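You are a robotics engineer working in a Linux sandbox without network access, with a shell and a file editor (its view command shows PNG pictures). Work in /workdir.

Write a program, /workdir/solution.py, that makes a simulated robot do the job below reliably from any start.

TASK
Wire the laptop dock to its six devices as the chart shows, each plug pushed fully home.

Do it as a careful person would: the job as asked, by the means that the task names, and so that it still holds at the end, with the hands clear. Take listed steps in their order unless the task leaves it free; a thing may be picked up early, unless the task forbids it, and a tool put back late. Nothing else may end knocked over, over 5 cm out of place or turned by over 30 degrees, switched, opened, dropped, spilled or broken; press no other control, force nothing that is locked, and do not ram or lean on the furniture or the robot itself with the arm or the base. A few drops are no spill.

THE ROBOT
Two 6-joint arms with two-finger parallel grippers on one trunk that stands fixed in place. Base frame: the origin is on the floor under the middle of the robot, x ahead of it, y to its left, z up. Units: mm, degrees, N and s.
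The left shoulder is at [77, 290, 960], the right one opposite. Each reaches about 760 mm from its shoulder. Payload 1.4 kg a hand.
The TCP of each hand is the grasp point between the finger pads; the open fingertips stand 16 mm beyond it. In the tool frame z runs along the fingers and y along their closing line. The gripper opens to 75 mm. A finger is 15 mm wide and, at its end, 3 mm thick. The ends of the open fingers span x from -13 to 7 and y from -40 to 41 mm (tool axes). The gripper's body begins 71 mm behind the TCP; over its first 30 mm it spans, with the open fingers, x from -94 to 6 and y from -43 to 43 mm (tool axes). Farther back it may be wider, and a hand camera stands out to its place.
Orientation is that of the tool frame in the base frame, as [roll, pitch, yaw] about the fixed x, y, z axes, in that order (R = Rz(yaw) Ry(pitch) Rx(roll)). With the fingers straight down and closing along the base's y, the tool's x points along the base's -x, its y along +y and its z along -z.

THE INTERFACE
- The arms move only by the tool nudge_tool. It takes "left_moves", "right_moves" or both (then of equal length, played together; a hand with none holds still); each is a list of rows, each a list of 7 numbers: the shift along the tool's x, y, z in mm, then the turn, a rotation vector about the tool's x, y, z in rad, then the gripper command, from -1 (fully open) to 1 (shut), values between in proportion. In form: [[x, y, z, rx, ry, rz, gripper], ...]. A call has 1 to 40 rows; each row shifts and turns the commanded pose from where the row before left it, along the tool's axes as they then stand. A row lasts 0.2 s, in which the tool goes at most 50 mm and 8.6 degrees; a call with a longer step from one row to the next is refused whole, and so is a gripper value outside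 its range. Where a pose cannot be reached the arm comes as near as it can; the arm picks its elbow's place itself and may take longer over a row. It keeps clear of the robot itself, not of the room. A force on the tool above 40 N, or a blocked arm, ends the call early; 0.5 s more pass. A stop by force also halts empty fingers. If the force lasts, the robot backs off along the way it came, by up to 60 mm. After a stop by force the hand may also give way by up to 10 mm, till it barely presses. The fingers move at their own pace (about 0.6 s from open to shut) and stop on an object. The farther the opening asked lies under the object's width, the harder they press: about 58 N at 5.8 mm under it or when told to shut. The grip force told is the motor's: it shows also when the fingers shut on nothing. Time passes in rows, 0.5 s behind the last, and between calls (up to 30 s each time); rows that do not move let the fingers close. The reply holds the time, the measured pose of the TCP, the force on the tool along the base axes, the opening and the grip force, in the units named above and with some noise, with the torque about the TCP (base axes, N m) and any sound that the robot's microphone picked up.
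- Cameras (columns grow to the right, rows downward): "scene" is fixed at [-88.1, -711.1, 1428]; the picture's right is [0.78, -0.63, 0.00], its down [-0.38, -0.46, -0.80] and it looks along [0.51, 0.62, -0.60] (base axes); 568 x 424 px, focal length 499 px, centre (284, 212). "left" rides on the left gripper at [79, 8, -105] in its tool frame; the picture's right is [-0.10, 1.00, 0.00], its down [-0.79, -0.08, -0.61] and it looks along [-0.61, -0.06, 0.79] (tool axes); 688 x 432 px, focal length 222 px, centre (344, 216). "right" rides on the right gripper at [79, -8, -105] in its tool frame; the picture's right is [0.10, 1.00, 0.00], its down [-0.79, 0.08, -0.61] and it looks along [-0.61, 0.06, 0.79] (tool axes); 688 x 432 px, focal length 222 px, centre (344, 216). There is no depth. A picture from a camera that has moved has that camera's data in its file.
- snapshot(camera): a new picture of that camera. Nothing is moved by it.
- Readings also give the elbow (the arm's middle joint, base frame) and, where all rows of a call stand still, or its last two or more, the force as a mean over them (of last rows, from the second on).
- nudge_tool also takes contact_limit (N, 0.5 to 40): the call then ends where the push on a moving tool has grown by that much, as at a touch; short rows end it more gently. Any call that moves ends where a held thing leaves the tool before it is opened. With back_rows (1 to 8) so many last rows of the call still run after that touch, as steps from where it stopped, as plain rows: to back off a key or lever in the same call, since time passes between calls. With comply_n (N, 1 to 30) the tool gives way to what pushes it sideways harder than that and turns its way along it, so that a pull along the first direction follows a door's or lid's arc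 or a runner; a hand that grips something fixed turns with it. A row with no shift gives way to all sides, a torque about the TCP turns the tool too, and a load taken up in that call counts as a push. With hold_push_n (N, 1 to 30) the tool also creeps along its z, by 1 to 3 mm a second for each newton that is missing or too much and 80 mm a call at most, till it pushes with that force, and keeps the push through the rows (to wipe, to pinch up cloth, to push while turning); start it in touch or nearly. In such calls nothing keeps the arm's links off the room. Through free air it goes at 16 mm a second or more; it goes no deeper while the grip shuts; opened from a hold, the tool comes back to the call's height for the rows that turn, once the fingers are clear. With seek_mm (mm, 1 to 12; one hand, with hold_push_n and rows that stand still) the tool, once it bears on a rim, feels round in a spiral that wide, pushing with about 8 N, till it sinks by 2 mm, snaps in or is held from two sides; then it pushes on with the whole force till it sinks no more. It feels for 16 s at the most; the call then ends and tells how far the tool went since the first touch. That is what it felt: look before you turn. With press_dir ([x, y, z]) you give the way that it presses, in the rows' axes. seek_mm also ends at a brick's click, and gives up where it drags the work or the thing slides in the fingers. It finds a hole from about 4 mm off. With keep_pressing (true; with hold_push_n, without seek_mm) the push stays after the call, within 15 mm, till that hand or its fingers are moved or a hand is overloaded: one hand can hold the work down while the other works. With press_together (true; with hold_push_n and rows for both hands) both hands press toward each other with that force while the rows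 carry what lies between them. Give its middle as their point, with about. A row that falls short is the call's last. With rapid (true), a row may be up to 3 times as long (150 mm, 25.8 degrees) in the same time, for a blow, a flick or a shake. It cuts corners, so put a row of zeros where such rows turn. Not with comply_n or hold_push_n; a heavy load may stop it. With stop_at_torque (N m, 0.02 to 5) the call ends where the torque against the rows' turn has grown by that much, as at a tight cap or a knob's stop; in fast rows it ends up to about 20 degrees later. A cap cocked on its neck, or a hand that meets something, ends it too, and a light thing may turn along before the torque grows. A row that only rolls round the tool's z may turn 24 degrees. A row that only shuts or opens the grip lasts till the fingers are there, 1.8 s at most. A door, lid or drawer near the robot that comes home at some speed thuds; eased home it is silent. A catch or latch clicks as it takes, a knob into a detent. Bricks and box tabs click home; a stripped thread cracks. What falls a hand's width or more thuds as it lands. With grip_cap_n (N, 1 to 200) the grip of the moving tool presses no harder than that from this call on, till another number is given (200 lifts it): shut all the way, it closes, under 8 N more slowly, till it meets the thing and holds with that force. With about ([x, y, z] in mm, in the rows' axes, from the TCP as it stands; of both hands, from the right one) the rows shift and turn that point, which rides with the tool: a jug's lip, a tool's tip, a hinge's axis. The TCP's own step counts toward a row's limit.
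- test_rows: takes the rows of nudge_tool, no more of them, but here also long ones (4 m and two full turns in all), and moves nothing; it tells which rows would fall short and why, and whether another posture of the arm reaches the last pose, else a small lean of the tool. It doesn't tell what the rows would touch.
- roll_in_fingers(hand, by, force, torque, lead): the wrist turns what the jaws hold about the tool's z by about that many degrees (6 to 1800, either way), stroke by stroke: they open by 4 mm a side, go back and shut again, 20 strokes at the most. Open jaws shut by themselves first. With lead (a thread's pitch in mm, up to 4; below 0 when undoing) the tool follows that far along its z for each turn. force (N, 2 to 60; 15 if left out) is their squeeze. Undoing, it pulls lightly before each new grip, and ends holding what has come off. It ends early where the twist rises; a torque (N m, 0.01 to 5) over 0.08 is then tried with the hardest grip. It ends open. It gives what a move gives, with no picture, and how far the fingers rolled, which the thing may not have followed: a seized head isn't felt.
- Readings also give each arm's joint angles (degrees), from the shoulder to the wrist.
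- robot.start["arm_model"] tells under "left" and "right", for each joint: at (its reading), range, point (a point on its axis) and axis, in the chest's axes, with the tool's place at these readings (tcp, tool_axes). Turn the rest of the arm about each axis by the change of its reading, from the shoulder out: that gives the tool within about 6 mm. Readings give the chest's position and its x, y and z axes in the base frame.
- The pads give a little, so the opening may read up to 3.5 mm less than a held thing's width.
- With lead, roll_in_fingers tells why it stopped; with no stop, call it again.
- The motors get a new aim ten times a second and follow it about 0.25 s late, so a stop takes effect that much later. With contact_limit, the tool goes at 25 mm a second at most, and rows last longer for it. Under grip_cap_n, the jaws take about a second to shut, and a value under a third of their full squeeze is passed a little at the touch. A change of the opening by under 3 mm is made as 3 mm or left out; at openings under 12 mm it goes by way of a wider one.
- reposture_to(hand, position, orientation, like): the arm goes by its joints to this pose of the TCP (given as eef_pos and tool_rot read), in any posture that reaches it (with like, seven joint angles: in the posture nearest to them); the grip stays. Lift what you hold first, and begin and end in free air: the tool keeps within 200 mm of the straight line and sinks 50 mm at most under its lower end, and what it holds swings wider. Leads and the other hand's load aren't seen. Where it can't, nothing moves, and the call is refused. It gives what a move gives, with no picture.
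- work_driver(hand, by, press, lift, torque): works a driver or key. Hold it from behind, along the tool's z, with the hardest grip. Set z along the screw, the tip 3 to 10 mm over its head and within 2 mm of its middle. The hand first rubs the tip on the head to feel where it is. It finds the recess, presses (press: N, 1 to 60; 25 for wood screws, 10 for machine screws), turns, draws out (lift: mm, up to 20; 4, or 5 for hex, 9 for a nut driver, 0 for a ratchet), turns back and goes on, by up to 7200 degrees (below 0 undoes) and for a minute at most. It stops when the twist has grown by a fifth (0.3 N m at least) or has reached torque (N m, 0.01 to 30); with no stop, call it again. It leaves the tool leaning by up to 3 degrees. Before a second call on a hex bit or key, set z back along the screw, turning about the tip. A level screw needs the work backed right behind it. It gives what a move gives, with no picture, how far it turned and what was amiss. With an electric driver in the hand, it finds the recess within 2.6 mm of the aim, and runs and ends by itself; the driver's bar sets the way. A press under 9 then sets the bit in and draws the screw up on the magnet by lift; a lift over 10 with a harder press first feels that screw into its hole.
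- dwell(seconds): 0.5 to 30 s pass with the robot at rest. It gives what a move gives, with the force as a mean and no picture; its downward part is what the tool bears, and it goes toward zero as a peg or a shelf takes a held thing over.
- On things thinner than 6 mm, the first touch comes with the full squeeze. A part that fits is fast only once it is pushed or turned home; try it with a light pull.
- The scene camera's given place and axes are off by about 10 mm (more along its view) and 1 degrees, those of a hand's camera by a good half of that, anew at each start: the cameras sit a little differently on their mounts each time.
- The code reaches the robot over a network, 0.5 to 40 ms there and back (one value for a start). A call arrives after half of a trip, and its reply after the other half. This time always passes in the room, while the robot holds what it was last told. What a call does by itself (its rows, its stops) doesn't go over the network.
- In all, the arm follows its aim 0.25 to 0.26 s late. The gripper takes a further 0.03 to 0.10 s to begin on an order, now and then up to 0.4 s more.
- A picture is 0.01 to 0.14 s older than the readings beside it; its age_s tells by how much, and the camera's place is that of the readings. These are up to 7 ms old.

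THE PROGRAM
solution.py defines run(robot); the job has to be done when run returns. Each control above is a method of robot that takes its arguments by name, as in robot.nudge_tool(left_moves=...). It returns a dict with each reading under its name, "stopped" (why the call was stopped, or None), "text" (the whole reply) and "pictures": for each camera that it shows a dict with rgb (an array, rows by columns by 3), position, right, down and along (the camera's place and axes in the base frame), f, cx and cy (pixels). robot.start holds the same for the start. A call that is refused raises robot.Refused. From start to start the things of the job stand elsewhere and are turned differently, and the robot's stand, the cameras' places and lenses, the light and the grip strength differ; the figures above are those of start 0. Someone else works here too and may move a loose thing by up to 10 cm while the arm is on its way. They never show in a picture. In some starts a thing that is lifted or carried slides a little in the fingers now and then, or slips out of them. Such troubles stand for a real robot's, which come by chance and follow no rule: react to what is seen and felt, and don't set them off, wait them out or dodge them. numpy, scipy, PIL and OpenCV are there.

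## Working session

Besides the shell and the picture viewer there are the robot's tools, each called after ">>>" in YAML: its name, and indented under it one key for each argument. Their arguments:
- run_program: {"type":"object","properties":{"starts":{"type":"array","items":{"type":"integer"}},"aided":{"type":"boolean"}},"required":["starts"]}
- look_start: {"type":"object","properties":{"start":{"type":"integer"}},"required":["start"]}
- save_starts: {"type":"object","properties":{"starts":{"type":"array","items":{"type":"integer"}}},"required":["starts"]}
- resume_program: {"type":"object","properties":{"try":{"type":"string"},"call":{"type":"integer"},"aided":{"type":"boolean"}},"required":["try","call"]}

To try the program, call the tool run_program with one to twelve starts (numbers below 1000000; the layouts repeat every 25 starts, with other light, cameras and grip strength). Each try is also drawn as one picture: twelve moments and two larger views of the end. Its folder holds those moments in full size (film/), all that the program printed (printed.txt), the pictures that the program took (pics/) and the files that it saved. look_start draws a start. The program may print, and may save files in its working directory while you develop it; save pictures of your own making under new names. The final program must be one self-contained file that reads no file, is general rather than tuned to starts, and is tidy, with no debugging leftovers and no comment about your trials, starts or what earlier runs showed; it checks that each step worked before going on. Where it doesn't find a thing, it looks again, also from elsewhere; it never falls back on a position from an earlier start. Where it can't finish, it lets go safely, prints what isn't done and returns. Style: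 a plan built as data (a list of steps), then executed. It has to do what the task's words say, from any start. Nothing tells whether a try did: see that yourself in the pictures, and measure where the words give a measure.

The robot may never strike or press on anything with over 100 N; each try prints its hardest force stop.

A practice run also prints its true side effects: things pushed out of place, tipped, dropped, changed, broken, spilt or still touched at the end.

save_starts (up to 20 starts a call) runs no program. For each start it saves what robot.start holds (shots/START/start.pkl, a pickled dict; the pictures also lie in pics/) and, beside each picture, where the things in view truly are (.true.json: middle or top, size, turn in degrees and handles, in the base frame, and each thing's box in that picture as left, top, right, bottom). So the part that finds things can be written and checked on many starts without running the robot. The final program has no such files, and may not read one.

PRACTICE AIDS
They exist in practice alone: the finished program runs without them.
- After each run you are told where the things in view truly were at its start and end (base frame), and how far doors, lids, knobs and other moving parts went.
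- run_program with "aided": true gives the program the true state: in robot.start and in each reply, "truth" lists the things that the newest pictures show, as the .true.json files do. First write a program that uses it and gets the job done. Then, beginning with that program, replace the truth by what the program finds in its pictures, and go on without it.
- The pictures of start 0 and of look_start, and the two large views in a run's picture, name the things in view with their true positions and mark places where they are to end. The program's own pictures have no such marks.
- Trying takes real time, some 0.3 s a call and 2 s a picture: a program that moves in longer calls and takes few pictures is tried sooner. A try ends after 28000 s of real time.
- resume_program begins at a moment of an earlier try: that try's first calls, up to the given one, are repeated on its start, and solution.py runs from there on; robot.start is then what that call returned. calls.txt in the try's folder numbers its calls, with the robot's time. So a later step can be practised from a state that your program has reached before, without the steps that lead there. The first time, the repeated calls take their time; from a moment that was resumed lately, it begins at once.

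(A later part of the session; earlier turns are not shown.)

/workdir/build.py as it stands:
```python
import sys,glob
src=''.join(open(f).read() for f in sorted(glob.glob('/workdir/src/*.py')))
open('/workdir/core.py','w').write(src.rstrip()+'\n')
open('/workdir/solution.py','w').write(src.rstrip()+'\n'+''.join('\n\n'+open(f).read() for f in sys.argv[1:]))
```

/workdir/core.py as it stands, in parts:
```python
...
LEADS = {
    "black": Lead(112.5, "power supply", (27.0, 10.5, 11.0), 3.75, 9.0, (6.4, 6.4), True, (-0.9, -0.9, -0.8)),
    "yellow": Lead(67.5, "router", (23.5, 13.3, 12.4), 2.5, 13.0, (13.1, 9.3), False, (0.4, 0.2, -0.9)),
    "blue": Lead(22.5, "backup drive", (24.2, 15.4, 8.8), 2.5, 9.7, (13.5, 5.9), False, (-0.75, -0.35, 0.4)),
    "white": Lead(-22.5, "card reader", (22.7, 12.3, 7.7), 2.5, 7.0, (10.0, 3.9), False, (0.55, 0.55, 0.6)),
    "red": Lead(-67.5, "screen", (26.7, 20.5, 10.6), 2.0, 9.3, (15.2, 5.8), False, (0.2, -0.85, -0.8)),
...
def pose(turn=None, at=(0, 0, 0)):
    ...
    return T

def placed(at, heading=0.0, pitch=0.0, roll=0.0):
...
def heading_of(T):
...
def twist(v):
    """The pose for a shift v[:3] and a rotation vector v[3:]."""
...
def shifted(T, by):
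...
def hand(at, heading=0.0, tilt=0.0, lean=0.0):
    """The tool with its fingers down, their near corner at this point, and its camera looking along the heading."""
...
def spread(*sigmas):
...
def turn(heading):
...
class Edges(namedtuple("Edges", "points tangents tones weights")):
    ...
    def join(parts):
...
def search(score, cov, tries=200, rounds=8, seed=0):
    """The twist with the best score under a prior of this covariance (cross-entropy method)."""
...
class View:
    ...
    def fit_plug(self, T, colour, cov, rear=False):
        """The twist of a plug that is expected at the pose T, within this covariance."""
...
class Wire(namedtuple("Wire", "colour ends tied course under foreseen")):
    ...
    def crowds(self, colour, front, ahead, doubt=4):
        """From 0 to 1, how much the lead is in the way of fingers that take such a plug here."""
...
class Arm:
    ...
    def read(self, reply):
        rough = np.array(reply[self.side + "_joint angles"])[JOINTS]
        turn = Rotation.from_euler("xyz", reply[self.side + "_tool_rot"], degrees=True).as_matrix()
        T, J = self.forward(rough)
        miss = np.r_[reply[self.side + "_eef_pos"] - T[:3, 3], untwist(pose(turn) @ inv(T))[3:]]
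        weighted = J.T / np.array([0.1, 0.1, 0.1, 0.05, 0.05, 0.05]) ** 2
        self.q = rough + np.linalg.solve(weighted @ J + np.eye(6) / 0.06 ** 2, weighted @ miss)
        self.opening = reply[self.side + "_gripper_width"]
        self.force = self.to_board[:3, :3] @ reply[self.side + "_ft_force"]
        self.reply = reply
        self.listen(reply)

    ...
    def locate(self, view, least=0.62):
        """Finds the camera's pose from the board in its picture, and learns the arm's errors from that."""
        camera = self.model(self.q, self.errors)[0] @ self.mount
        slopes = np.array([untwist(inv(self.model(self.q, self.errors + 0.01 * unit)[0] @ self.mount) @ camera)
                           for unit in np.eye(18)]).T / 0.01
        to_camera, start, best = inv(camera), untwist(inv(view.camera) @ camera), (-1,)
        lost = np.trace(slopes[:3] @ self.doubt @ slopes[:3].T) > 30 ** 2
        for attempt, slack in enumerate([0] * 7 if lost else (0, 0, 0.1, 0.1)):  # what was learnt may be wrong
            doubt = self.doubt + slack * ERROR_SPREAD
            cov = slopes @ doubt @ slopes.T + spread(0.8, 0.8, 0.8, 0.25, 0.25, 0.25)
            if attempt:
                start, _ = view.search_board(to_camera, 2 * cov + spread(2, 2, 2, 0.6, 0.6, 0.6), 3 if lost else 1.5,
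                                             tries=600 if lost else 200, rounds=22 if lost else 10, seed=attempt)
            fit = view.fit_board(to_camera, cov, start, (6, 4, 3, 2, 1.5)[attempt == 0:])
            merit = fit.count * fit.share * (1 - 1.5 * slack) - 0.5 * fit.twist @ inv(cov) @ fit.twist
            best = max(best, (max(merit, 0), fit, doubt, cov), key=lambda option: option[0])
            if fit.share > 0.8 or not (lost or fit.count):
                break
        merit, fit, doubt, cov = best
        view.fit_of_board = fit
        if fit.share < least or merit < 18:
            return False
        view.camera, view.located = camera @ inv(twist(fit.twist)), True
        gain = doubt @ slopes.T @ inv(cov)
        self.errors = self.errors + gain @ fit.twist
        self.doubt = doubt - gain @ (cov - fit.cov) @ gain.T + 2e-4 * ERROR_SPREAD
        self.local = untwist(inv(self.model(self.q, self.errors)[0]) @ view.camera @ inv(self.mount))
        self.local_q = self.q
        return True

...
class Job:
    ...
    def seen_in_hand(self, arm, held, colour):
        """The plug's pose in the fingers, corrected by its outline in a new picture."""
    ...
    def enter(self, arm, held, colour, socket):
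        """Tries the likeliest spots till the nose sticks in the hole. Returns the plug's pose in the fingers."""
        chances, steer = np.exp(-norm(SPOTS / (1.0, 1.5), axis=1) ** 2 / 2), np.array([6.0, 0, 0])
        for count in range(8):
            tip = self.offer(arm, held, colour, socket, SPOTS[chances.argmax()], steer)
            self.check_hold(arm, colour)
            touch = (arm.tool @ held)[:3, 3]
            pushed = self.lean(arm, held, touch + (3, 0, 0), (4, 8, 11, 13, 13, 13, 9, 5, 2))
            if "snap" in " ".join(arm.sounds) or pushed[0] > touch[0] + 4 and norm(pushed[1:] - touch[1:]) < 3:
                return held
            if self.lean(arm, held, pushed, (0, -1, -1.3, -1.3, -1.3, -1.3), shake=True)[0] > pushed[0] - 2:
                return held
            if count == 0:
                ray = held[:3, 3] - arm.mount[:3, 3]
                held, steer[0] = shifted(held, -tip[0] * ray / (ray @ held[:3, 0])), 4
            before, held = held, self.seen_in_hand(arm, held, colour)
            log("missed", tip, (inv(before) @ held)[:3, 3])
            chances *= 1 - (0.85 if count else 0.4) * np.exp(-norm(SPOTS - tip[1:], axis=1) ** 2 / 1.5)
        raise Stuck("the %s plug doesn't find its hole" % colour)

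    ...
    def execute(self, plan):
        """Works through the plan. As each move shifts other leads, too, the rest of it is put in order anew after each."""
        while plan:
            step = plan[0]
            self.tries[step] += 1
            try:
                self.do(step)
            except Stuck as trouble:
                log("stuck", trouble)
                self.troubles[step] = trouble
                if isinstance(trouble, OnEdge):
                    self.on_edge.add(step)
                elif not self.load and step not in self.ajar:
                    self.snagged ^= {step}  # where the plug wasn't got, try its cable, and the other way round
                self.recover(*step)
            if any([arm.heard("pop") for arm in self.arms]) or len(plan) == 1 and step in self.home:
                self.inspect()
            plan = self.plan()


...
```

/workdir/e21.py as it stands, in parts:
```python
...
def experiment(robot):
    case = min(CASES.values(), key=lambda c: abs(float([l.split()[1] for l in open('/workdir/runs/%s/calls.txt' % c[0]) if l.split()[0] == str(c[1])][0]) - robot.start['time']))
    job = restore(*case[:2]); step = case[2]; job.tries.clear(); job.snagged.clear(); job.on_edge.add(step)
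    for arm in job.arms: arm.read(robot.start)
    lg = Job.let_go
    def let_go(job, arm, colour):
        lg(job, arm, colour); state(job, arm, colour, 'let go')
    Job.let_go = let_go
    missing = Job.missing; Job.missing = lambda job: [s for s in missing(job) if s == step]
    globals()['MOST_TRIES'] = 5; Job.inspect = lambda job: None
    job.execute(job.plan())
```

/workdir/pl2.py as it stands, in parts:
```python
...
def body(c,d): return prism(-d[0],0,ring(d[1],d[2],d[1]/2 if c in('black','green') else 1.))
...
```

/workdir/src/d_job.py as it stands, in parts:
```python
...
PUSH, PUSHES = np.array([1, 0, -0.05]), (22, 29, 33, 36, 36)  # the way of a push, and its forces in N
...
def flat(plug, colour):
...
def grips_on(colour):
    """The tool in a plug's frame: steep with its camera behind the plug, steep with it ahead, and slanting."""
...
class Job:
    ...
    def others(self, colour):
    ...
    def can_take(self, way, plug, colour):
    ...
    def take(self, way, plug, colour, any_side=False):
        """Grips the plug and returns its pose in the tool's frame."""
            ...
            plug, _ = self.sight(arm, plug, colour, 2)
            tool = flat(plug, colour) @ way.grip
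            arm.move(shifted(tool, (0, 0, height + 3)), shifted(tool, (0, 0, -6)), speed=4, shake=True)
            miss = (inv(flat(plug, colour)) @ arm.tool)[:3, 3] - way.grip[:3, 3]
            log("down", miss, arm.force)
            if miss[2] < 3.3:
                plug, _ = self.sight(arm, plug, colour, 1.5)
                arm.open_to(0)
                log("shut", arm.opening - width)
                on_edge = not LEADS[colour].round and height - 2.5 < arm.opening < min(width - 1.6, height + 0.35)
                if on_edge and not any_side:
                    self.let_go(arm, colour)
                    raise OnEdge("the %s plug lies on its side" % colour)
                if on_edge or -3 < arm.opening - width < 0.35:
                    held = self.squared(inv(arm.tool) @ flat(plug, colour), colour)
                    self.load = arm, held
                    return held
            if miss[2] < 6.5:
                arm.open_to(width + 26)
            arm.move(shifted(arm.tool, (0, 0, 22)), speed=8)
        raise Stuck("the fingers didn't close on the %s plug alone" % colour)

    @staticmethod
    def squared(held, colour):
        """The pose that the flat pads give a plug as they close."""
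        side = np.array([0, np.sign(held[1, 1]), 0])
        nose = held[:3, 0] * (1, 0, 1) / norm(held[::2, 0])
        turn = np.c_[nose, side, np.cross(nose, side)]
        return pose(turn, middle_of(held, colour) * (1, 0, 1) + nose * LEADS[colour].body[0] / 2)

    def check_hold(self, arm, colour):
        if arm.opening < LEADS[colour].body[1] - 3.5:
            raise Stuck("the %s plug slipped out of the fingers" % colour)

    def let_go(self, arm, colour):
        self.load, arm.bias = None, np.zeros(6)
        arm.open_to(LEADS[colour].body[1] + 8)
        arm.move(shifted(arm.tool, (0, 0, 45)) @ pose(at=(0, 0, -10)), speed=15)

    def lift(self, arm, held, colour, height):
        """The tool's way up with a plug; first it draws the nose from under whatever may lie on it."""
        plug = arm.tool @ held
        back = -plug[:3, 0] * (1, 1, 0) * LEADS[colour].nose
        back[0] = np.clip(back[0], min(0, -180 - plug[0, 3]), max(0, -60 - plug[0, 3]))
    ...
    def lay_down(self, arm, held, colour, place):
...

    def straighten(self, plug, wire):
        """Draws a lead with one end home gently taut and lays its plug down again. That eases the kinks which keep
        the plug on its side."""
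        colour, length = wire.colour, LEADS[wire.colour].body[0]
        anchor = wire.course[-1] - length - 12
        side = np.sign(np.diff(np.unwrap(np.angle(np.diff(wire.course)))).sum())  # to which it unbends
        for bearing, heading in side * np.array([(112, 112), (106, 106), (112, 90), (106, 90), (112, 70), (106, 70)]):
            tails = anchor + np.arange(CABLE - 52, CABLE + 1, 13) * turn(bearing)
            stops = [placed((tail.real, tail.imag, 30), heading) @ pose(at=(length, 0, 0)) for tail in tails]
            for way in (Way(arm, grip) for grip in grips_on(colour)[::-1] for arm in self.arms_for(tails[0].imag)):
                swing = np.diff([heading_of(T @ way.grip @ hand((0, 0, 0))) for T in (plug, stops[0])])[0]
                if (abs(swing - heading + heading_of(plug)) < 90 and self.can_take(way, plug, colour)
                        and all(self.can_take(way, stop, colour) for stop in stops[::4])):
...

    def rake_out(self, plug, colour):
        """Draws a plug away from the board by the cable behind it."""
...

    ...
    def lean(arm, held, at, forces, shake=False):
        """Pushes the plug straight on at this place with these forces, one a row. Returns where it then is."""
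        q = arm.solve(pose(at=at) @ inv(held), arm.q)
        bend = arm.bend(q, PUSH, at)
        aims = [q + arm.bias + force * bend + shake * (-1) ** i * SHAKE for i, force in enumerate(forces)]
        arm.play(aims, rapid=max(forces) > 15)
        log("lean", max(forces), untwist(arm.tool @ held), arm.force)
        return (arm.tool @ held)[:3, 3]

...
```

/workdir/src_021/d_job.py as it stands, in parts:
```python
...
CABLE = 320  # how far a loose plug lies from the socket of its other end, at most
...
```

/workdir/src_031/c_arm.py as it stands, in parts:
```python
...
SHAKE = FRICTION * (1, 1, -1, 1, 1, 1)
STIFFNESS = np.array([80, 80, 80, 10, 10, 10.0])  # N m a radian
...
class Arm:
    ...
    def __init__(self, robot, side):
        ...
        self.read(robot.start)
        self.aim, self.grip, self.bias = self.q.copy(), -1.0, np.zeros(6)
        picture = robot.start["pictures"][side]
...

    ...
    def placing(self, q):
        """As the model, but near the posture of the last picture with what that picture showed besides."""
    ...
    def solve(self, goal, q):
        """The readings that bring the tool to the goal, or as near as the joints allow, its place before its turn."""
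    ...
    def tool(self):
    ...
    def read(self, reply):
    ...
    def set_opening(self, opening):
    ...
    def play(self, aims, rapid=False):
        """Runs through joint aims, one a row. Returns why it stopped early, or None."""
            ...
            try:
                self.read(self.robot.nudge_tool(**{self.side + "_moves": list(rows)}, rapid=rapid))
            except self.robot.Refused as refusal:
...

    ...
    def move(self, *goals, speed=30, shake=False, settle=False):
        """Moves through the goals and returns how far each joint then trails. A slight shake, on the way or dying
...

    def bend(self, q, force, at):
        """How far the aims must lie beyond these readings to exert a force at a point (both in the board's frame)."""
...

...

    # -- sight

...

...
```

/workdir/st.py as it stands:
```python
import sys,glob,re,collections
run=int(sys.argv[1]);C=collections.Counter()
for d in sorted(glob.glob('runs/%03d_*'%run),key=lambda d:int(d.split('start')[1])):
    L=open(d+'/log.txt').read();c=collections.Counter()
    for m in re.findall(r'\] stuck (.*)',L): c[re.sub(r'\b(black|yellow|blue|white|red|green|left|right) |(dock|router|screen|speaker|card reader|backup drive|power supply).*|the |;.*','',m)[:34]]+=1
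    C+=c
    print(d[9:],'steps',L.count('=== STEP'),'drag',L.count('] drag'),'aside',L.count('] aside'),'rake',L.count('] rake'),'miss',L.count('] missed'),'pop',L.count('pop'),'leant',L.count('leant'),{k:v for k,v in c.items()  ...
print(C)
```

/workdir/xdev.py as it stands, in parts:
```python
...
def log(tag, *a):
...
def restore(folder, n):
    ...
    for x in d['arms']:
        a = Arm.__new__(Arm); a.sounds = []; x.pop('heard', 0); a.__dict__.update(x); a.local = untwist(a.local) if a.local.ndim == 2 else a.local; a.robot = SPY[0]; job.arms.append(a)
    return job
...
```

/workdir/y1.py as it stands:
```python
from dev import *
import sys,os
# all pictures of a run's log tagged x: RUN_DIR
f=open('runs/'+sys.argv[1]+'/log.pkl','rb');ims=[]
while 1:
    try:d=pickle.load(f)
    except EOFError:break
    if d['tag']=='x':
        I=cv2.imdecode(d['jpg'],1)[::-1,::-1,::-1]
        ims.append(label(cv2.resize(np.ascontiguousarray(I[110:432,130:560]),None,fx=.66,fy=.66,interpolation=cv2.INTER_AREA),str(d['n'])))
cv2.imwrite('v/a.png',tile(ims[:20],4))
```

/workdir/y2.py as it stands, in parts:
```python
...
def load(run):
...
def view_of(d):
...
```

```bash
cd /workdir && python3 - <<'E'
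p='/workdir/src/d_job.py';s=open(p).read()
def rep(a,b):
    global s
    assert s.count(a)==1,a
    s=s.replace(a,b)
a=s.index("    def straighten(");b=s.index("    def rake_out(")
s=s[:a]+'''    def stretches(self, plug, wire):
        """The holds for pulling a lead straight from the end that is home, each with the plug's stops on the way."""
        colour, length = wire.colour, LEADS[wire.colour].body[0]
        side = np.sign(np.diff(np.unwrap(np.angle(np.diff(wire.course)))).sum())  # to which it unbends
        lines = side * np.array([110, 106, 114, 102, 118])
        tails = wire.course[-1] - length - 12 + np.outer(turn(lines), np.arange(CABLE - 52, CABLE + 1, 13))
        crowded = sum(other.crowds(colour, tails[:, -2] + length * turn(lines), turn(lines), 8) for other in self.others(colour))
        for bend in (0, 15, 30):
            for line in np.argsort(crowded, kind="stable"):
                heading = lines[line] - side * bend
                stops = [placed((tail.real, tail.imag, 30), heading) @ pose(at=(length, 0, 0)) for tail in tails[line]]
                for way in (Way(arm, grip) for grip in grips_on(colour)[::-1] for arm in self.arms):
                    before, after = (heading_of(T @ way.grip @ hand((0, 0, 0))) for T in (plug, stops[0]))
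                    if (abs(after - before - heading + heading_of(plug)) < 90
                            and all(self.can_take(way, flat(T, colour), colour) for T in (plug, stops[0], stops[-1]))):
                        yield way, stops

    def straighten(self, plug, wire):
        """Draws a lead gently taut and lets go of its plug, which then untwists: a bend in the cable kept it on its side."""
        way, stops = next(self.stretches(plug, wire), (None, None))
        if way is None:
            return False
        log("straighten", way, stops[0])
        arm, held = way.arm, self.take(way, plug, wire.colour, any_side=True)
        arm.move(*self.lift(arm, held, wire.colour, 30), speed=8)
        for stop in stops:
            arm.move(stop @ inv(held), speed=15, settle=True)
            log("taut", (inv(arm.tool @ held) @ stop)[:3, 3], arm.opening)
            if (inv(arm.tool @ held) @ stop)[0, 3] > 4.5:
                break
        self.lay_down(arm, held, wire.colour, flat(stop, wire.colour) @ pose(at=(-14, 0, 3)))
        return True

'''+s[b:]
rep('''                log("shut", arm.opening - width)
''','''                log("shut", arm.opening - width)
                if not LEADS[colour].round and 0.35 <= arm.opening - width < 2.6:
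                    self.press_flat(arm)
                    log("flattened", arm.opening - width)
''')
rep("if on_edge or -3 < arm.opening - width < 0.35:","if on_edge or -3 < arm.opening - width < (2 if any_side else 0.35):")
rep('''    @staticmethod
    def squared(''','''    @staticmethod
    def press_flat(arm):
        """A plug that lies a little rolled jams between the pads. A light grip that slides down it lays it flat."""
        down, q = arm.tool, arm.q
        arm.open_to(arm.opening + 6)
        arm.move(shifted(down, (0, 0, 5)), speed=2, shake=True)
        log("raised", arm.tool[:3, 3] - down[:3, 3])
        arm.open_to(0, force=3)
        arm.press(q, np.array([0, 0, -1]), down[:3, 3], (2, 5, 8, 11, 11, 11, 6, 2), shake=True)
        log("pressed", arm.tool[:3, 3] - down[:3, 3], arm.opening)
        arm.open_to(0)

    @staticmethod
    def squared(''')
rep('''        q = arm.solve(pose(at=at) @ inv(held), arm.q)
        bend = arm.bend(q, PUSH, at)
        aims = [q + arm.bias + force * bend + shake * (-1) ** i * SHAKE for i, force in enumerate(forces)]
        arm.play(aims, rapid=max(forces) > 15)
''','''        arm.press(arm.solve(pose(at=at) @ inv(held), arm.q), PUSH, at, forces, shake)
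''')
open(p,'w').write(s)
p='/workdir/src/c_arm.py';s=open(p).read()
a=s.index("    def bend(");b=s.index("    # -- sight")
s=s[:a]+'''    def press(self, q, way, at, forces, shake=False):
        """Aims so far beyond these readings that the tool pushes this way at a point with the forces, one a row."""
        T, J = self.placing(q)
        bend = np.degrees((np.degrees(J[:3]).T @ way + J[3:].T @ np.cross(at - T[:3, 3], way)) / 1000 / STIFFNESS)
        aims = [q + self.bias + force * bend + shake * (-1) ** i * SHAKE for i, force in enumerate(forces)]
        self.play(aims, rapid=max(forces) > 15)

    def open_to(self, opening, force=200):
        self.set_opening(opening)
        self.grip_cap = force
        self.play([self.aim])

'''+s[b:]
rep("list(rows)}, rapid=rapid))","list(rows)}, rapid=rapid, grip_cap_n=self.grip_cap))")
rep("self.aim, self.grip, self.bias = self.q.copy(), -1.0, np.zeros(6)","self.aim, self.bias, self.grip, self.grip_cap = self.q.copy(), np.zeros(6), -1.0, 200")
open(p,'w').write(s)
p='/workdir/xdev.py';s=open(p).read()
rep("a.sounds = [];","a.sounds = []; a.grip_cap = 200;")
open(p,'w').write(s)
E
python3 build.py xdev.py e21.py && python3 -c "import core"
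```

```text
(no output)
```

>>> resume_program:
  try: "031_start25"
  call: 658
  aided: true

```text
start 25: the program ran to its end; ended at 1019 s after 69 calls; force stops 0; side effects: none; picture: runs/037_start25/film.png
truly, at the start (base frame, mm): black lead middle [385.0, 78.0, 743.0]; black plug middle [402.0, 264.0, 745.0], turned -5.0 degrees; black plug middle [367.0, -107.0, 745.0], turned 175.0 degrees; yellow lead middle [457.0, -241.0, 744.0]; yellow plug middle [511.0, -61.0, 746.0], turned -17.0 degrees; yellow plug middle [403.0, -422.0, 746.0], turned 164.0 degrees; blue lead middle [471.0, 129.0, 743.0]; blue plug middle [477.0, 316.0, 744.0], turned -2.0 degrees; blue plug middle [464.0, -58.0, 744.0], turned 178.0 degrees; white lead middle [498.0, -359.0, 743.0]; white plug middle [528.0, -175.0, 744.0], turned -9.0 degrees; white plug middle [469.0, -544.0, 744.0], turned 171.0 degrees; red lead middle [464.0, 212.0, 747.0]; red plug middle [499.0, 394.0, 745.0], turned -9.0 degrees; red plug middle [440.0, 27.0, 745.0], turned 171.0 degrees; green lead middle [436.0, -305.0, 743.0]
truly, at the end (base frame, mm): black lead middle [467.0, 155.0, 760.0]; black plug middle [546.0, 275.0, 771.0], turned -89.0 degrees; black plug middle [546.0, 32.0, 771.0], turned -90.0 degrees; yellow lead middle [458.0, 90.0, 754.0]; yellow plug middle [549.0, 192.0, 771.0], turned -90.0 degrees; yellow plug middle [549.0, -13.0, 771.0], turned -91.0 degrees; blue lead middle [470.0, 46.0, 762.0]; blue plug middle [547.0, 105.0, 772.0], turned -90.0 degrees; blue plug middle [546.0, -57.0, 771.0], turned -93.0 degrees; white lead middle [491.0, -228.0, 753.0]; white plug middle [546.0, -102.0, 772.0], turned -91.0 degrees; white plug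 middle [469.0, -408.0, 744.0], turned 167.0 degrees; red lead middle [476.0, -206.0, 759.0]; red plug middle [485.0, -21.0, 745.0], turned -2.0 degrees; red plug middle [545.0, -349.0, 771.0], turned -94.0 degrees; green lead middle [458.0, -298.0, 748.0]
```

```bash
cd /workdir; grep -v "hover\|sight\|survey\|plan\|offer\|\] down" runs/037_start25/log.txt | cut -c1-170; python3 y1.py 037_start25
```

```text
[672 936s] === STEP blue backup drive
[672 936s] connect blue backup drive (-163.4 89.8 4.4 | r0.0 p0.0 y39.0) left (-22.2 0.0 -4.4 | r0.0 p-30.0 y0.0) 0.97 0.00
[672 936s] straighten left (-5.6 0.0 -4.4 | r0.0 p-5.0 y180.0) (-145.0 320.6 30.0 | r0.0 p0.0 y110.0)
[680 950s] shut -7.50
[682 957s] taut [ 0.7 -2.5  2.3] 7.90
[683 959s] taut [ 1.4 -1.4  1.5] 7.90
[684 962s] taut [ 2.2 -1.2  1.8] 7.90
[685 964s] taut [5.8 0.  1.8] 7.90
[690 968s] STATE let go [([402.0, 255.0, 747.0], [740.0, 753.0], 13.0, 90)]
[704 984s] === STEP blue backup drive
[704 984s] connect blue backup drive (-154.3 341.0 4.4 | r0.0 p0.0 y104.3) left (-26.1 1.2 -4.4 | r-0.0 p-21.0 y-12.0) 1.40 0.00
[714 999s] shut -0.80
[714 999s] via [-96.3 239.5  36.5]
[718 1007s] hand blue (-20.4 186.1 27.7 | r0.3 p0.3 y-0.3) share 1.00/15 d [-0.2  0.  -1.  -0.1  0.1 -0. ] board 0.88/154 [-0.5  0.7  1.8  0.1  0.2 -0.6] open 14.6 TRUE [
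[721 1013s] lean 13 [ -3.8 185.8  31.    0.1  -0.5   0.2] [-0.9  0.2  0.6]
[722 1016s]    ! ['heard: snap']
[722 1016s] lean 22 [  0.3 186.1  31.1  -0.   -0.8   0.2] [-6.3  2.4 -0.5]
[723 1016s] lean 0.50 [  0.2 186.   31.1   0.1  -0.6   0.3] [-3.9  1.3 -1.5]
[726 1019s] STATE let go []
[727 1019s] gap blue (-0.1 184.6 29.5 | r-0.0 p0.2 y-0.6) share 0.78/53 d [ 0.2 -0.2  0.  -0.   0.2 -0.6] board 0.82/186 [-0.1  0.2  0.3 -0.  -0.  -0.1] open 23.8 TRUE [-
[727 1019s] end
```

```bash
cd /workdir && sed -i 's/; job.on_edge.add(step)$/\n    if not 990 < robot.start["time"] < 1010: job.on_edge.add(step)/' e21.py && python3 build.py xdev.py e21.py && tail -14 solution.py | cut -c1-150
```

```text
    T = SPY[0].__dict__.get('truth'); T = [t for t in (T.get('things') if isinstance(T, dict) else T) or [] if t['name'] == colour + ' plug' and t['ce
    note('STATE', tag, [(t['centre'], t['foot_top_z'], t['yaw'], t['tilt']) for t in T])
def experiment(robot):
    case = min(CASES.values(), key=lambda c: abs(float([l.split()[1] for l in open('/workdir/runs/%s/calls.txt' % c[0]) if l.split()[0] == str(c[1])][
    job = restore(*case[:2]); step = case[2]; job.tries.clear(); job.snagged.clear()
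    if not 990 < robot.start["time"] < 1010: job.on_edge.add(step)
    for arm in job.arms: arm.read(robot.start)
    lg = Job.let_go
    def let_go(job, arm, colour):
        lg(job, arm, colour); state(job, arm, colour, 'let go')
    Job.let_go = let_go
    missing = Job.missing; Job.missing = lambda job: [s for s in missing(job) if s == step]
    globals()['MOST_TRIES'] = 5; Job.inspect = lambda job: None
    job.execute(job.plan())
```

>>> resume_program:
  try: "036_start25"
  call: 720
  aided: true

```text
start 25: the program ran to its end; ended at 1100 s after 74 calls; force stops 0; side effects: none; picture: runs/038_start25/film.png
truly, at the start (base frame, mm): black lead middle [385.0, 78.0, 743.0]; black plug middle [402.0, 264.0, 745.0], turned -5.0 degrees; black plug middle [367.0, -107.0, 745.0], turned 175.0 degrees; yellow lead middle [457.0, -241.0, 744.0]; yellow plug middle [511.0, -61.0, 746.0], turned -17.0 degrees; yellow plug middle [403.0, -422.0, 746.0], turned 164.0 degrees; blue lead middle [471.0, 129.0, 743.0]; blue plug middle [477.0, 316.0, 744.0], turned -2.0 degrees; blue plug middle [464.0, -58.0, 744.0], turned 178.0 degrees; white lead middle [498.0, -359.0, 743.0]; white plug middle [528.0, -175.0, 744.0], turned -9.0 degrees; white plug middle [469.0, -544.0, 744.0], turned 171.0 degrees; red lead middle [464.0, 212.0, 747.0]; red plug middle [499.0, 394.0, 745.0], turned -9.0 degrees; red plug middle [440.0, 27.0, 745.0], turned 171.0 degrees; green lead middle [436.0, -305.0, 743.0]
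truly, at the end (base frame, mm): black lead middle [467.0, 155.0, 760.0]; black plug middle [546.0, 275.0, 771.0], turned -89.0 degrees; black plug middle [546.0, 32.0, 771.0], turned -90.0 degrees; yellow lead middle [458.0, 91.0, 754.0]; yellow plug middle [549.0, 192.0, 771.0], turned -90.0 degrees; yellow plug middle [549.0, -13.0, 771.0], turned -91.0 degrees; blue lead middle [475.0, 46.0, 763.0]; blue plug middle [546.0, 105.0, 772.0], turned -90.0 degrees; blue plug middle [546.0, -57.0, 771.0], turned -92.0 degrees; white lead middle [491.0, -228.0, 753.0]; white plug middle [546.0, -102.0, 772.0], turned -91.0 degrees; white plug middle [469.0, -408.0, 744.0], turned 167.0 degrees; red lead middle [475.0, -207.0, 758.0]; red plug middle [489.0, -24.0, 745.0], turned -4.0 degrees; red plug middle [545.0, -349.0, 771.0], turned -94.0 degrees; green lead middle [458.0, -298.0, 748.0]
```

>>> resume_program:
  try: "031_start47"
  call: 604
  aided: true

```text
start 47: the program ran to its end; ended at 1028 s after 107 calls; force stops 0; side effects: none; picture: runs/039_start47/film.png
truly, at the start (base frame, mm): black lead middle [324.0, 163.0, 743.0]; black plug middle [369.0, 344.0, 745.0], turned -14.0 degrees; black plug middle [279.0, -17.0, 745.0], turned 166.0 degrees; yellow lead middle [419.0, -290.0, 743.0]; yellow plug middle [420.0, -102.0, 746.0], turned -4.0 degrees; yellow plug middle [422.0, -479.0, 746.0], turned -179.0 degrees; blue lead middle [385.0, 156.0, 744.0]; blue plug middle [404.0, 340.0, 744.0], turned -7.0 degrees; blue plug middle [369.0, -29.0, 744.0], turned 173.0 degrees; white lead middle [403.0, -361.0, 744.0]; white plug middle [433.0, -180.0, 744.0], turned -11.0 degrees; white plug middle [382.0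, -546.0, 744.0], turned 173.0 degrees; red lead middle [362.0, 66.0, 743.0]; red plug middle [420.0, 242.0, 745.0], turned -14.0 degrees; red plug middle [303.0, -111.0, 745.0], turned 162.0 degrees; green lead middle [338.0, -393.0, 743.0]
truly, at the end (base frame, mm): black lead middle [345.0, 150.0, 750.0]; black plug middle [446.0, 32.0, 771.0], turned -90.0 degrees; yellow lead middle [387.0, 69.0, 762.0]; yellow plug middle [449.0, 191.0, 771.0], turned -88.0 degrees; yellow plug middle [449.0, -13.0, 771.0], turned -90.0 degrees; blue lead middle [359.0, 45.0, 756.0]; blue plug middle [447.0, 105.0, 771.0], turned -91.0 degrees; blue plug middle [447.0, -58.0, 771.0], turned -90.0 degrees; white lead middle [356.0, -178.0, 755.0]; white plug middle [446.0, -103.0, 771.0], turned -88.0 degrees; white plug middle [447.0, -265.0, 771.0], turned -89.0 degrees; red lead middle [348.0, -227.0, 756.0]; red plug middle [377.0, -59.0, 747.0], turned -37.0 degrees; red plug middle [446.0, -350.0, 771.0], turned -90.0 degrees; green lead middle [349.0, -313.0, 749.0]; green plug middle [449.0, -193.0, 771.0], turned -90.0 degrees
```

```bash
cd /workdir; for r in runs/038* runs/039*; do echo $r; grep -v "hover\|sight\|survey\|plan\|offer\|\] down\|taut" $r/log.txt | cut -c1-150; done
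```

```text
runs/038_start25
[672 1016s] === STEP blue backup drive
[672 1016s] connect blue backup drive (-152.7 341.6 4.4 | r0.0 p0.0 y106.0) None 1.40 0.00
[672 1016s] aside left (-5.6 0.0 -4.4 | r0.0 p-5.0 y180.0) (-140.0 269.6 4.4 | r0.0 p0.0 y60.0)
[682 1031s] shut 1.40
[684 1034s] raised [-1.6  0.3  1.8]
[686 1037s] pressed [-1.8  0.5  0.4] 15.80
[687 1038s] flattened -0.50
[693 1046s] STATE let go [([413.0, 195.0, 746.0], [740.0, 752.0], -24.0, 87)]
[707 1063s] === STEP blue backup drive
[707 1063s] connect blue backup drive (-139.2 284.9 4.4 | r0.0 p0.0 y69.3) left (-22.2 0.0 -4.4 | r0.0 p-30.0 y0.0) 1.25 0.00
[717 1077s] shut -0.80
[717 1077s] via [-91.  219.8  24.3]
[721 1084s] hand blue (-16.5 184.8 29.9 | r0.3 p1.4 y-0.3) share 1.00/14 d [ 0.4 -0.   0.2 -0.   1.4  0. ] board 0.77/143 [-0.   0.1 -0.1  0.1  0.2 -0
[724 1091s] lean 13 [ -4.7 185.5  31.4  -0.1   0.1  -0.1] [-0.1 -0.1  0.9]
[725 1093s] lean 0 [ -5.9 184.8  31.1  -0.2   0.1  -0.4] [ 3.7 -2.5 -1.1]
[726 1095s] lean 22 [ -2.3 185.3  31.5  -0.1  -0.5  -0. ] [-1.3  1.4 -2. ]
[727 1097s]    ! ['heard: snap']
[727 1097s] lean 29 [ -0.5 185.5  31.2  -0.1  -0.3   0. ] [-2.8  1.1 -2.3]
[728 1098s] lean 0.50 [ -0.4 185.5  31.5  -0.1  -0.3  -0. ] [ 0.5 -0.  -1.2]
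[731 1100s] STATE let go []
[732 1100s] gap blue (-0.0 184.3 29.6 | r0.1 p0.2 y0.9) share 0.68/46 d [ 0.3 -0.5  0.1  0.1  0.2  0.9] board 0.82/191 [-0.5  0.3  0.1  0.1  0.  -0.1]
[732 1100s] end
runs/039_start47
[618 900s] === STEP yellow dock
[618 900s] connect yellow dock (-135.6 32.3 6.2 | r0.0 p0.0 y-51.0) right (-21.5 0.0 -6.2 | r0.0 p-30.0 y0.0) 1.34 0.00
[618 900s] straighten left (-21.5 0.0 -6.2 | r0.0 p-30.0 y0.0) (-164.5 -17.1 30.0 | r0.0 p0.0 y-114.0)
[626 911s] shut -2.10
[637 930s] STATE let go [([287.0, -115.0, 747.0], [738.0, 757.0], 171.0, 78)]
[651 947s] === STEP yellow dock
[651 947s] connect yellow dock (-167.2 -37.1 6.2 | r0.0 p0.0 y-96.0) left (-21.5 0.0 -6.2 | r0.0 p-30.0 y0.0) 1.33 0.00
[661 962s] shut 0.00
[661 962s] via [-100.8   30.9  -33.6]
[665 970s] hand yellow (-21.6 65.8 30.9 | r-0.2 p0.2 y-0.3) share 0.83/10 d [ 0.2  0.1  1.2  0.1  0.  -0. ] board 0.82/183 [ 0.8  0.3  0.5  0.1  0.2 -
[671 982s] lean 13 [-9.9 67.3 33.  -0.1 -0.1 -0.1] [-1.7 -0.6  1.9]
[672 984s] lean 0 [-11.4  66.2  33.   -0.1   0.2  -0.5] [ 1.3 -0.9 -0.7]
[673 986s] lean 22 [-10.   66.6  32.6   0.   -0.2  -0.2] [-1.1 -1.3  1. ]
[674 988s] lean 29 [-8.5 67.6 32.3  0.2 -0.3 -0.1] [-3.1  3.4 -1.8]
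[675 989s] lean 0.50 [-8.6 67.7 32.5  0.2 -0.3 -0.1] [-0.2  0.4  0.2]
[678 992s] STATE let go []
[679 992s] gap yellow (-6.7 67.6 29.4 | r-0.1 p0.0 y-0.1) share 0.53/37 d [-6.4  0.1 -0.1 -0.1  0.  -0.1] board 0.82/222 [-0.6  0.3 -0.4  0.1 -0.1  0.
[681 992s] gap yellow (-6.8 66.4 29.6 | r0.2 p0.2 y1.1) share 0.71/50 d [-6.5 -1.1  0.1  0.2  0.2  1.1] board 0.82/225 [ 1.1  0.2  1.1 -0.   0.2 -0. ]
[683 993s] gap yellow (-6.6 67.8 29.4 | r-0.2 p0.1 y0.2) share 0.54/38 d [-6.3  0.3 -0.1 -0.2  0.1  0.2] board 0.81/222 [-0.4 -0.5 -0.2  0.2 -0.   0.1
[683 993s] stuck the yellow plug didn't snap into the dock
[684 994s] === STEP yellow dock
[689 1002s] gap yellow (-6.6 67.7 29.4 | r-0.3 p0.1 y0.3) share 0.59/41 d [-6.3  0.2 -0.1 -0.3  0.1  0.3] board 0.84/242 [-0.9  0.3  0.9  0.  -0.   0.
[691 1003s] gap yellow (-6.6 67.7 29.4 | r-0.2 p0.0 y0.2) share 0.57/40 d [-6.3  0.2 -0.1 -0.2  0.   0.2] board 0.85/241 [ 0.7 -0.  -0.3  0.1  0.1  0.
[693 1004s] gap yellow (-6.5 67.7 29.5 | r-0.2 p0.1 y-0.1) share 0.67/47 d [-6.2  0.2 -0.  -0.2  0.1 -0.1] board 0.84/240 [-0.8  0.8  0.3 -0.1 -0.   0
[698 1012s] lean 22 [-2.3 65.7 29.7 -0.1 -0.6 -0.5] [-3.3 -3.4  1.1]
[699 1014s] lean 29 [-1.9 65.2 29.5 -0.4 -0.1 -0.7] [-3.7 -1.6 -0.8]
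[700 1017s] lean 33 [-1.7 65.2 29.3 -0.5 -0.2 -0.7] [-3.  -0.6  2.4]
[701 1019s]    ! ['stopped in row 8 (right hand): the arm was blocked; the commanded pose is now the measured one']
[703 1021s] lean 36 [-2.  65.  29.1  0.   0.5 -0.7] [-1.4 -0.6  0.7]
[704 1023s]    ! ['heard: snap', 'stopped in row 8 (right hand): the arm was blocked; the commanded pose is now the measured one']
[706 1025s] lean 36 [ 3.  65.2 28.5  0.4 -0.2 -0.6] [-1.1 -0.3 -0.5]
[707 1026s] lean 0.50 [ 3.2 65.1 28.6  0.2 -0.2 -0.4] [-0.4 -0.2  0.1]
[710 1028s] STATE let go []
[711 1028s] gap yellow (-0.4 67.5 29.6 | r-0.3 p0.2 y-0.6) share 0.69/48 d [-0.1  0.   0.1 -0.3  0.2 -0.6] board 0.84/240 [ 0.4  0.3 -0.2 -0.   0.2  0
[711 1028s] end
```

```bash
cd /workdir && cat > y3.py <<'E'
from y2 import *
import glob,re
for run in sorted(glob.glob('runs/031_*')):
    L=open(run+'/log.txt').read().split('\n');seen=set()
    for d in load(run[5:]):
        if d['tag']!='hand' or d['n'] in seen: continue
        seen.add(d['n']);c=d['colour'];v=view_of(d)
        i=next(i for i,l in enumerate(L) if l.startswith('[%d '%d['n']) and '] hand' in l)
        if '] via' not in L[i-1]+L[i-2]+L[i-3]+L[i-4]: continue
        tw=np.array(re.search(r' d \[(.*?)\]',L[i])[1].split(),float)
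        T=inv(d['mount'])@inv(d['tool'])@d['P']@inv(twist(tw))
        F=[v.fit_plug(T@pose(at=(0,0,up)),c,cov,rear=c=='black') for up,cov in ((0,spread(1.5,.8,2.5,1,2,1)),(0,spread(3,1.5,5,1,6,1)),(7,spread(3,1,3,1,8,1)))]
        rest='\n'.join(L[i:]).split('=== STEP')[0];miss=rest.count('] missed')
        z=[f.twist[2]+u for f,u in zip(F,(0,0,7))]
        if miss>1 or abs(z[0])>2.5 or max(f.share for f in F)>F[0].share+.08:
            print(run[-2:],d['n'],c[:3],'miss',miss,' | '.join('%.2f/%2.0f x%4.1f z%4.1f p%4.1f'%(f.share,f.count,f.twist[0],zz,f.twist[4]) for f,zz in zip(F,z)))
E
python3 y3.py
```

```text
25 102 whi miss 0 0.88/ 7 x 0.2 z 1.0 p 0.0 | 1.00/ 7 x 0.2 z 1.0 p 0.1 | 1.00/ 8 x-1.3 z 4.1 p 2.4
25 136 yel miss 0 0.90/ 9 x 0.1 z 0.9 p 0.0 | 1.00/11 x 0.6 z 0.6 p 4.3 | 1.00/11 x-1.7 z 1.5 p 5.5
25 211 yel miss 1 0.77/10 x 0.2 z 1.6 p 0.1 | 0.92/12 x 0.6 z 1.3 p 2.8 | 0.77/10 x-1.7 z 2.4 p-1.4
25 253 red miss 0 0.84/26 x-0.5 z-1.1 p-1.0 | 0.95/29 x-0.9 z-0.9 p-1.0 | 0.97/29 x-3.6 z 0.2 p 0.3
25 400 whi miss 0 0.88/ 7 x 0.0 z 0.2 p 0.0 | 1.00/ 8 x 0.3 z 0.0 p 3.5 | 1.00/ 8 x-2.2 z 1.1 p 4.5
25 574 blu miss 1 0.80/12 x-0.1 z-0.3 p-0.0 | 0.94/15 x 0.7 z-1.0 p 7.7 | 1.00/14 x-2.6 z 0.9 p10.3
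25 930 red miss 0 0.66/17 x 0.2 z 2.4 p-0.5 | 0.81/20 x 0.7 z 2.2 p 4.6 | 0.79/18 x-1.3 z 3.0 p 3.6
27 146 yel miss 0 0.73/ 8 x 0.0 z 0.3 p-0.0 | 0.92/11 x 0.5 z-0.1 p 5.0 | 0.92/11 x-2.0 z 0.9 p 6.2
27 218 blu miss 0 0.81/13 x-0.2 z-0.8 p 0.1 | 0.93/14 x-0.4 z-0.7 p-0.5 | 0.93/14 x-3.0 z 0.5 p 0.5
27 422 yel miss 0 0.64/ 7 x 0.1 z 0.6 p 0.1 | 0.91/10 x 0.3 z 0.5 p 1.7 | 0.56/ 5 x-1.7 z 2.2 p 0.5
27 538 bla miss 0 0.58/14 x-0.3 z-0.4 p-0.1 | 0.58/14 x-0.8 z-0.2 p 0.2 | 0.67/16 x-2.3 z 4.1 p-8.1
29 44 bla miss 0 0.62/15 x 0.1 z-0.2 p-0.1 | 0.71/17 x 0.6 z 0.0 p-0.9 | 0.75/18 x-0.5 z 4.9 p-9.6
29 80 blu miss 0 0.87/13 x-0.0 z 0.1 p 0.1 | 1.00/14 x-0.0 z 0.0 p 1.4 | 1.00/13 x-2.4 z 1.0 p 1.8
29 147 whi miss 2 1.00/ 8 x 0.3 z 2.1 p 0.0 | 1.00/ 8 x 0.4 z 2.1 p 0.1 | 1.00/ 8 x-1.6 z 2.9 p-0.7
29 465 red miss 0 0.78/18 x-0.1 z 0.1 p-0.5 | 0.79/19 x-0.0 z 0.1 p-0.7 | 0.87/20 x-2.1 z 1.0 p-0.0
29 544 bla miss 0 0.62/15 x 0.0 z 0.0 p-0.0 | 0.67/16 x 0.3 z-0.1 p-0.1 | 0.71/17 x-0.5 z 4.6 p-8.8
33 116 whi miss 2 1.00/ 8 x 0.1 z 1.5 p-0.3 | 1.00/ 8 x 0.1 z 1.6 p-0.7 | 1.00/ 8 x-1.8 z 2.4 p 0.4
37 141 bla miss 0 0.71/17 x 0.1 z 0.6 p 0.3 | 0.71/17 x 0.1 z 0.4 p 0.8 | 0.83/20 x-1.0 z 5.1 p-7.3
37 178 yel miss 0 0.89/ 8 x-0.1 z-1.3 p 0.0 | 1.00/10 x 0.0 z-1.4 p 2.4 | 1.00/ 9 x-2.3 z-0.5 p 3.4
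39 46 blu miss 0 0.81/13 x 0.2 z 0.1 p 0.6 | 0.87/13 x 0.2 z 0.0 p 1.9 | 0.93/13 x-2.1 z 0.9 p 2.8
39 169 whi miss 0 0.89/ 8 x 0.1 z 1.1 p-0.0 | 1.00/ 9 x-0.2 z 1.3 p-2.8 | 1.00/ 9 x-2.1 z 2.1 p-1.9
39 523 whi miss 0 0.89/ 8 x 0.2 z 1.5 p-0.0 | 1.00/ 9 x-0.0 z 1.7 p-2.4 | 1.00/ 9 x-1.9 z 2.5 p-1.8
44 623 yel miss 0 0.92/12 x 1.2 z11.2 p 0.2 | 0.19/ 3 x 0.2 z 3.6 p 0.0 | 0.88/21 x 1.0 z11.1 p10.5
44 746 yel miss 1 0.77/10 x-0.2 z 0.8 p 0.0 | 0.75/ 9 x-0.3 z 0.8 p-0.0 | 0.90/ 9 x-1.8 z 1.6 p-3.5
44 819 whi miss 3 0.89/ 8 x 0.2 z 0.6 p 0.0 | 0.89/ 8 x-0.0 z 0.7 p-0.1 | 0.88/ 7 x-3.0 z 2.5 p-1.6
44 918 whi miss 0 0.50/ 5 x-0.3 z-2.2 p-0.0 | 0.93/25 x-0.1 z-2.5 p24.5 | 0.75/ 6 x-1.6 z 3.0 p-1.2
44 1047 bla miss 0 0.67/16 x-0.1 z-0.5 p-0.1 | 0.67/16 x-0.1 z-0.6 p 0.2 | 0.75/18 x-1.2 z 4.7 p-9.1
44 1108 whi miss 8 0.40/ 6 x-0.6 z-1.1 p-0.3 | 0.26/12 x-0.9 z-9.6 p-3.3 | 1.00/ 9 x 1.3 z13.5 p 0.3
44 1199 whi miss 0 0.28/ 5 x-0.2 z-2.6 p-0.2 | 0.28/ 5 x-0.6 z-3.5 p 0.3 | 0.00/ 0 x 3.3 z22.9 p 1.3
45 149 red miss 0 0.76/19 x 0.1 z 0.5 p 0.2 | 0.80/19 x 0.0 z 0.5 p-0.0 | 0.93/23 x-1.8 z 1.5 p-0.2
45 402 whi miss 0 0.88/ 7 x 0.2 z 1.4 p-0.1 | 1.00/10 x-0.1 z 1.6 p-2.8 | 1.00/10 x-1.9 z 2.3 p-2.1
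45 509 whi miss 0 0.78/ 7 x 0.2 z 1.3 p 0.0 | 1.00/12 x-0.7 z 1.7 p-4.4 | 0.92/11 x-2.5 z 2.4 p-3.6
46 164 bla miss 0 0.75/18 x 0.0 z 0.5 p 0.1 | 0.75/18 x 0.0 z 0.8 p-0.4 | 0.88/21 x-1.0 z 5.0 p-8.1
46 199 blu miss 0 0.83/15 x 0.3 z-0.0 p 0.3 | 0.78/14 x 0.4 z-0.1 p 0.7 | 0.94/16 x-1.7 z 1.0 p 1.4
46 236 yel miss 0 0.79/11 x-0.2 z-0.6 p 0.1 | 0.93/13 x-0.1 z-0.7 p 2.0 | 0.93/13 x-2.1 z-0.0 p 2.8
46 302 blu miss 0 0.87/13 x-0.1 z-0.6 p-0.1 | 0.81/13 x-0.0 z-0.6 p-0.1 | 1.00/12 x-2.5 z 0.6 p 1.0
46 340 gre miss 0 0.80/ 4 x-0.0 z-0.3 p-0.0 | 0.80/ 4 x-0.0 z-0.3 p-0.0 | 1.00/ 4 x-2.2 z 0.7 p-1.4
46 563 whi miss 2 1.00/ 9 x-0.1 z-0.0 p-0.5 | 1.00/ 7 x 0.0 z-0.1 p 0.0 | 1.00/ 9 x-2.1 z 0.8 p-0.4
46 616 gre miss 0 0.80/ 4 x-0.1 z-0.7 p-0.0 | 1.00/ 5 x 0.1 z-0.8 p 0.1 | 1.00/ 4 x-2.3 z 0.2 p-1.5
47 419 blu miss 0 0.67/10 x 0.1 z 0.2 p 0.3 | 0.71/10 x 0.1 z 0.1 p 1.6 | 0.79/11 x-2.2 z 1.1 p 2.4
47 521 yel miss 8 0.60/ 9 x 0.6 z 3.4 p 0.1 | 0.21/10 x-2.2 z-11.3 p-1.2 | 0.77/10 x-1.3 z 4.6 p-1.1
47 690 red miss 0 0.82/22 x 0.2 z 0.3 p 0.7 | 0.96/23 x 0.2 z 0.2 p 1.0 | 0.90/26 x-1.5 z 0.9 p 1.6
49 372 red miss 0 0.55/13 x 0.5 z 3.3 p 0.3 | 0.80/19 x 0.9 z 3.2 p 4.1 | 0.79/18 x-0.8 z 4.0 p 4.5
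49 464 yel miss 0 0.92/11 x-0.2 z-0.3 p-0.0 | 1.00/13 x 0.3 z-0.6 p 5.1 | 1.00/11 x-2.2 z 0.3 p 6.1
```

```bash
cd /workdir && python3 - <<'E'
def edit(p,*pairs):
    s=open(p).read()
    for a,b in pairs:
        assert s.count(a)==1,a
        s=s.replace(a,b)
    open(p,'w').write(s)
edit('src/d_job.py',
('''                    self.on_edge.add(step)
''','''                    self.on_edge.add(step)
                    self.snagged.discard(step)
'''),
('''            before, held = held, self.seen_in_hand(arm, held, colour)
            log("missed", tip, (inv(before) @ held)[:3, 3])
''','''            held = self.seen_in_hand(arm, held, colour)
            log("missed", tip, tip)
'''),
("shifted(down, (0, 0, 5)), speed=2","shifted(down, (0, 0, 5.5)), speed=2"))
edit('src/c_arm.py',('        view.fit_of_board = fit\n','        view.fit_of_board = fit  # dev\n'),
('_ft_force"]\n','_ft_force"]  # dev\n'))
open('build.py','w').write('''import sys,glob,re
src=''.join(open(f).read() for f in sorted(glob.glob('/workdir/src/*.py')))
src=re.sub(r'\\n{4,}','\\n\\n\\n',src)
open('/workdir/core.py','w').write(src.rstrip()+'\\n')
if len(sys.argv)==1:
    src=src.replace('def log(*a):\\n    pass\\n\\n\\n','')
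    src=''.join(l for l in src.splitlines(True) if not l.lstrip().startswith('log(') and not l.rstrip().endswith('# dev'))
open('/workdir/solution.py','w').write(src.rstrip()+'\\n'+''.join('\\n\\n'+open(f).read() for f in sys.argv[1:]))
''')
E
python3 build.py && python3 -c "import ast;ast.parse(open('solution.py').read())" && grep -n "log(\|\.force\|fit_of\|open(" solution.py; (python3 -m pyflakes solution.py || true) 2>&1 | head; wc solution.py; awk 'length>125' solution.py | wc -l; python3 build.py xdev.py
```

```text
454:            total = total + self.tints(np.log(view.sample(pixels) + 8), free) * weight[..., None]
python3.13: No module named pyflakes
 1632 11003 88500 solution.py
9
```

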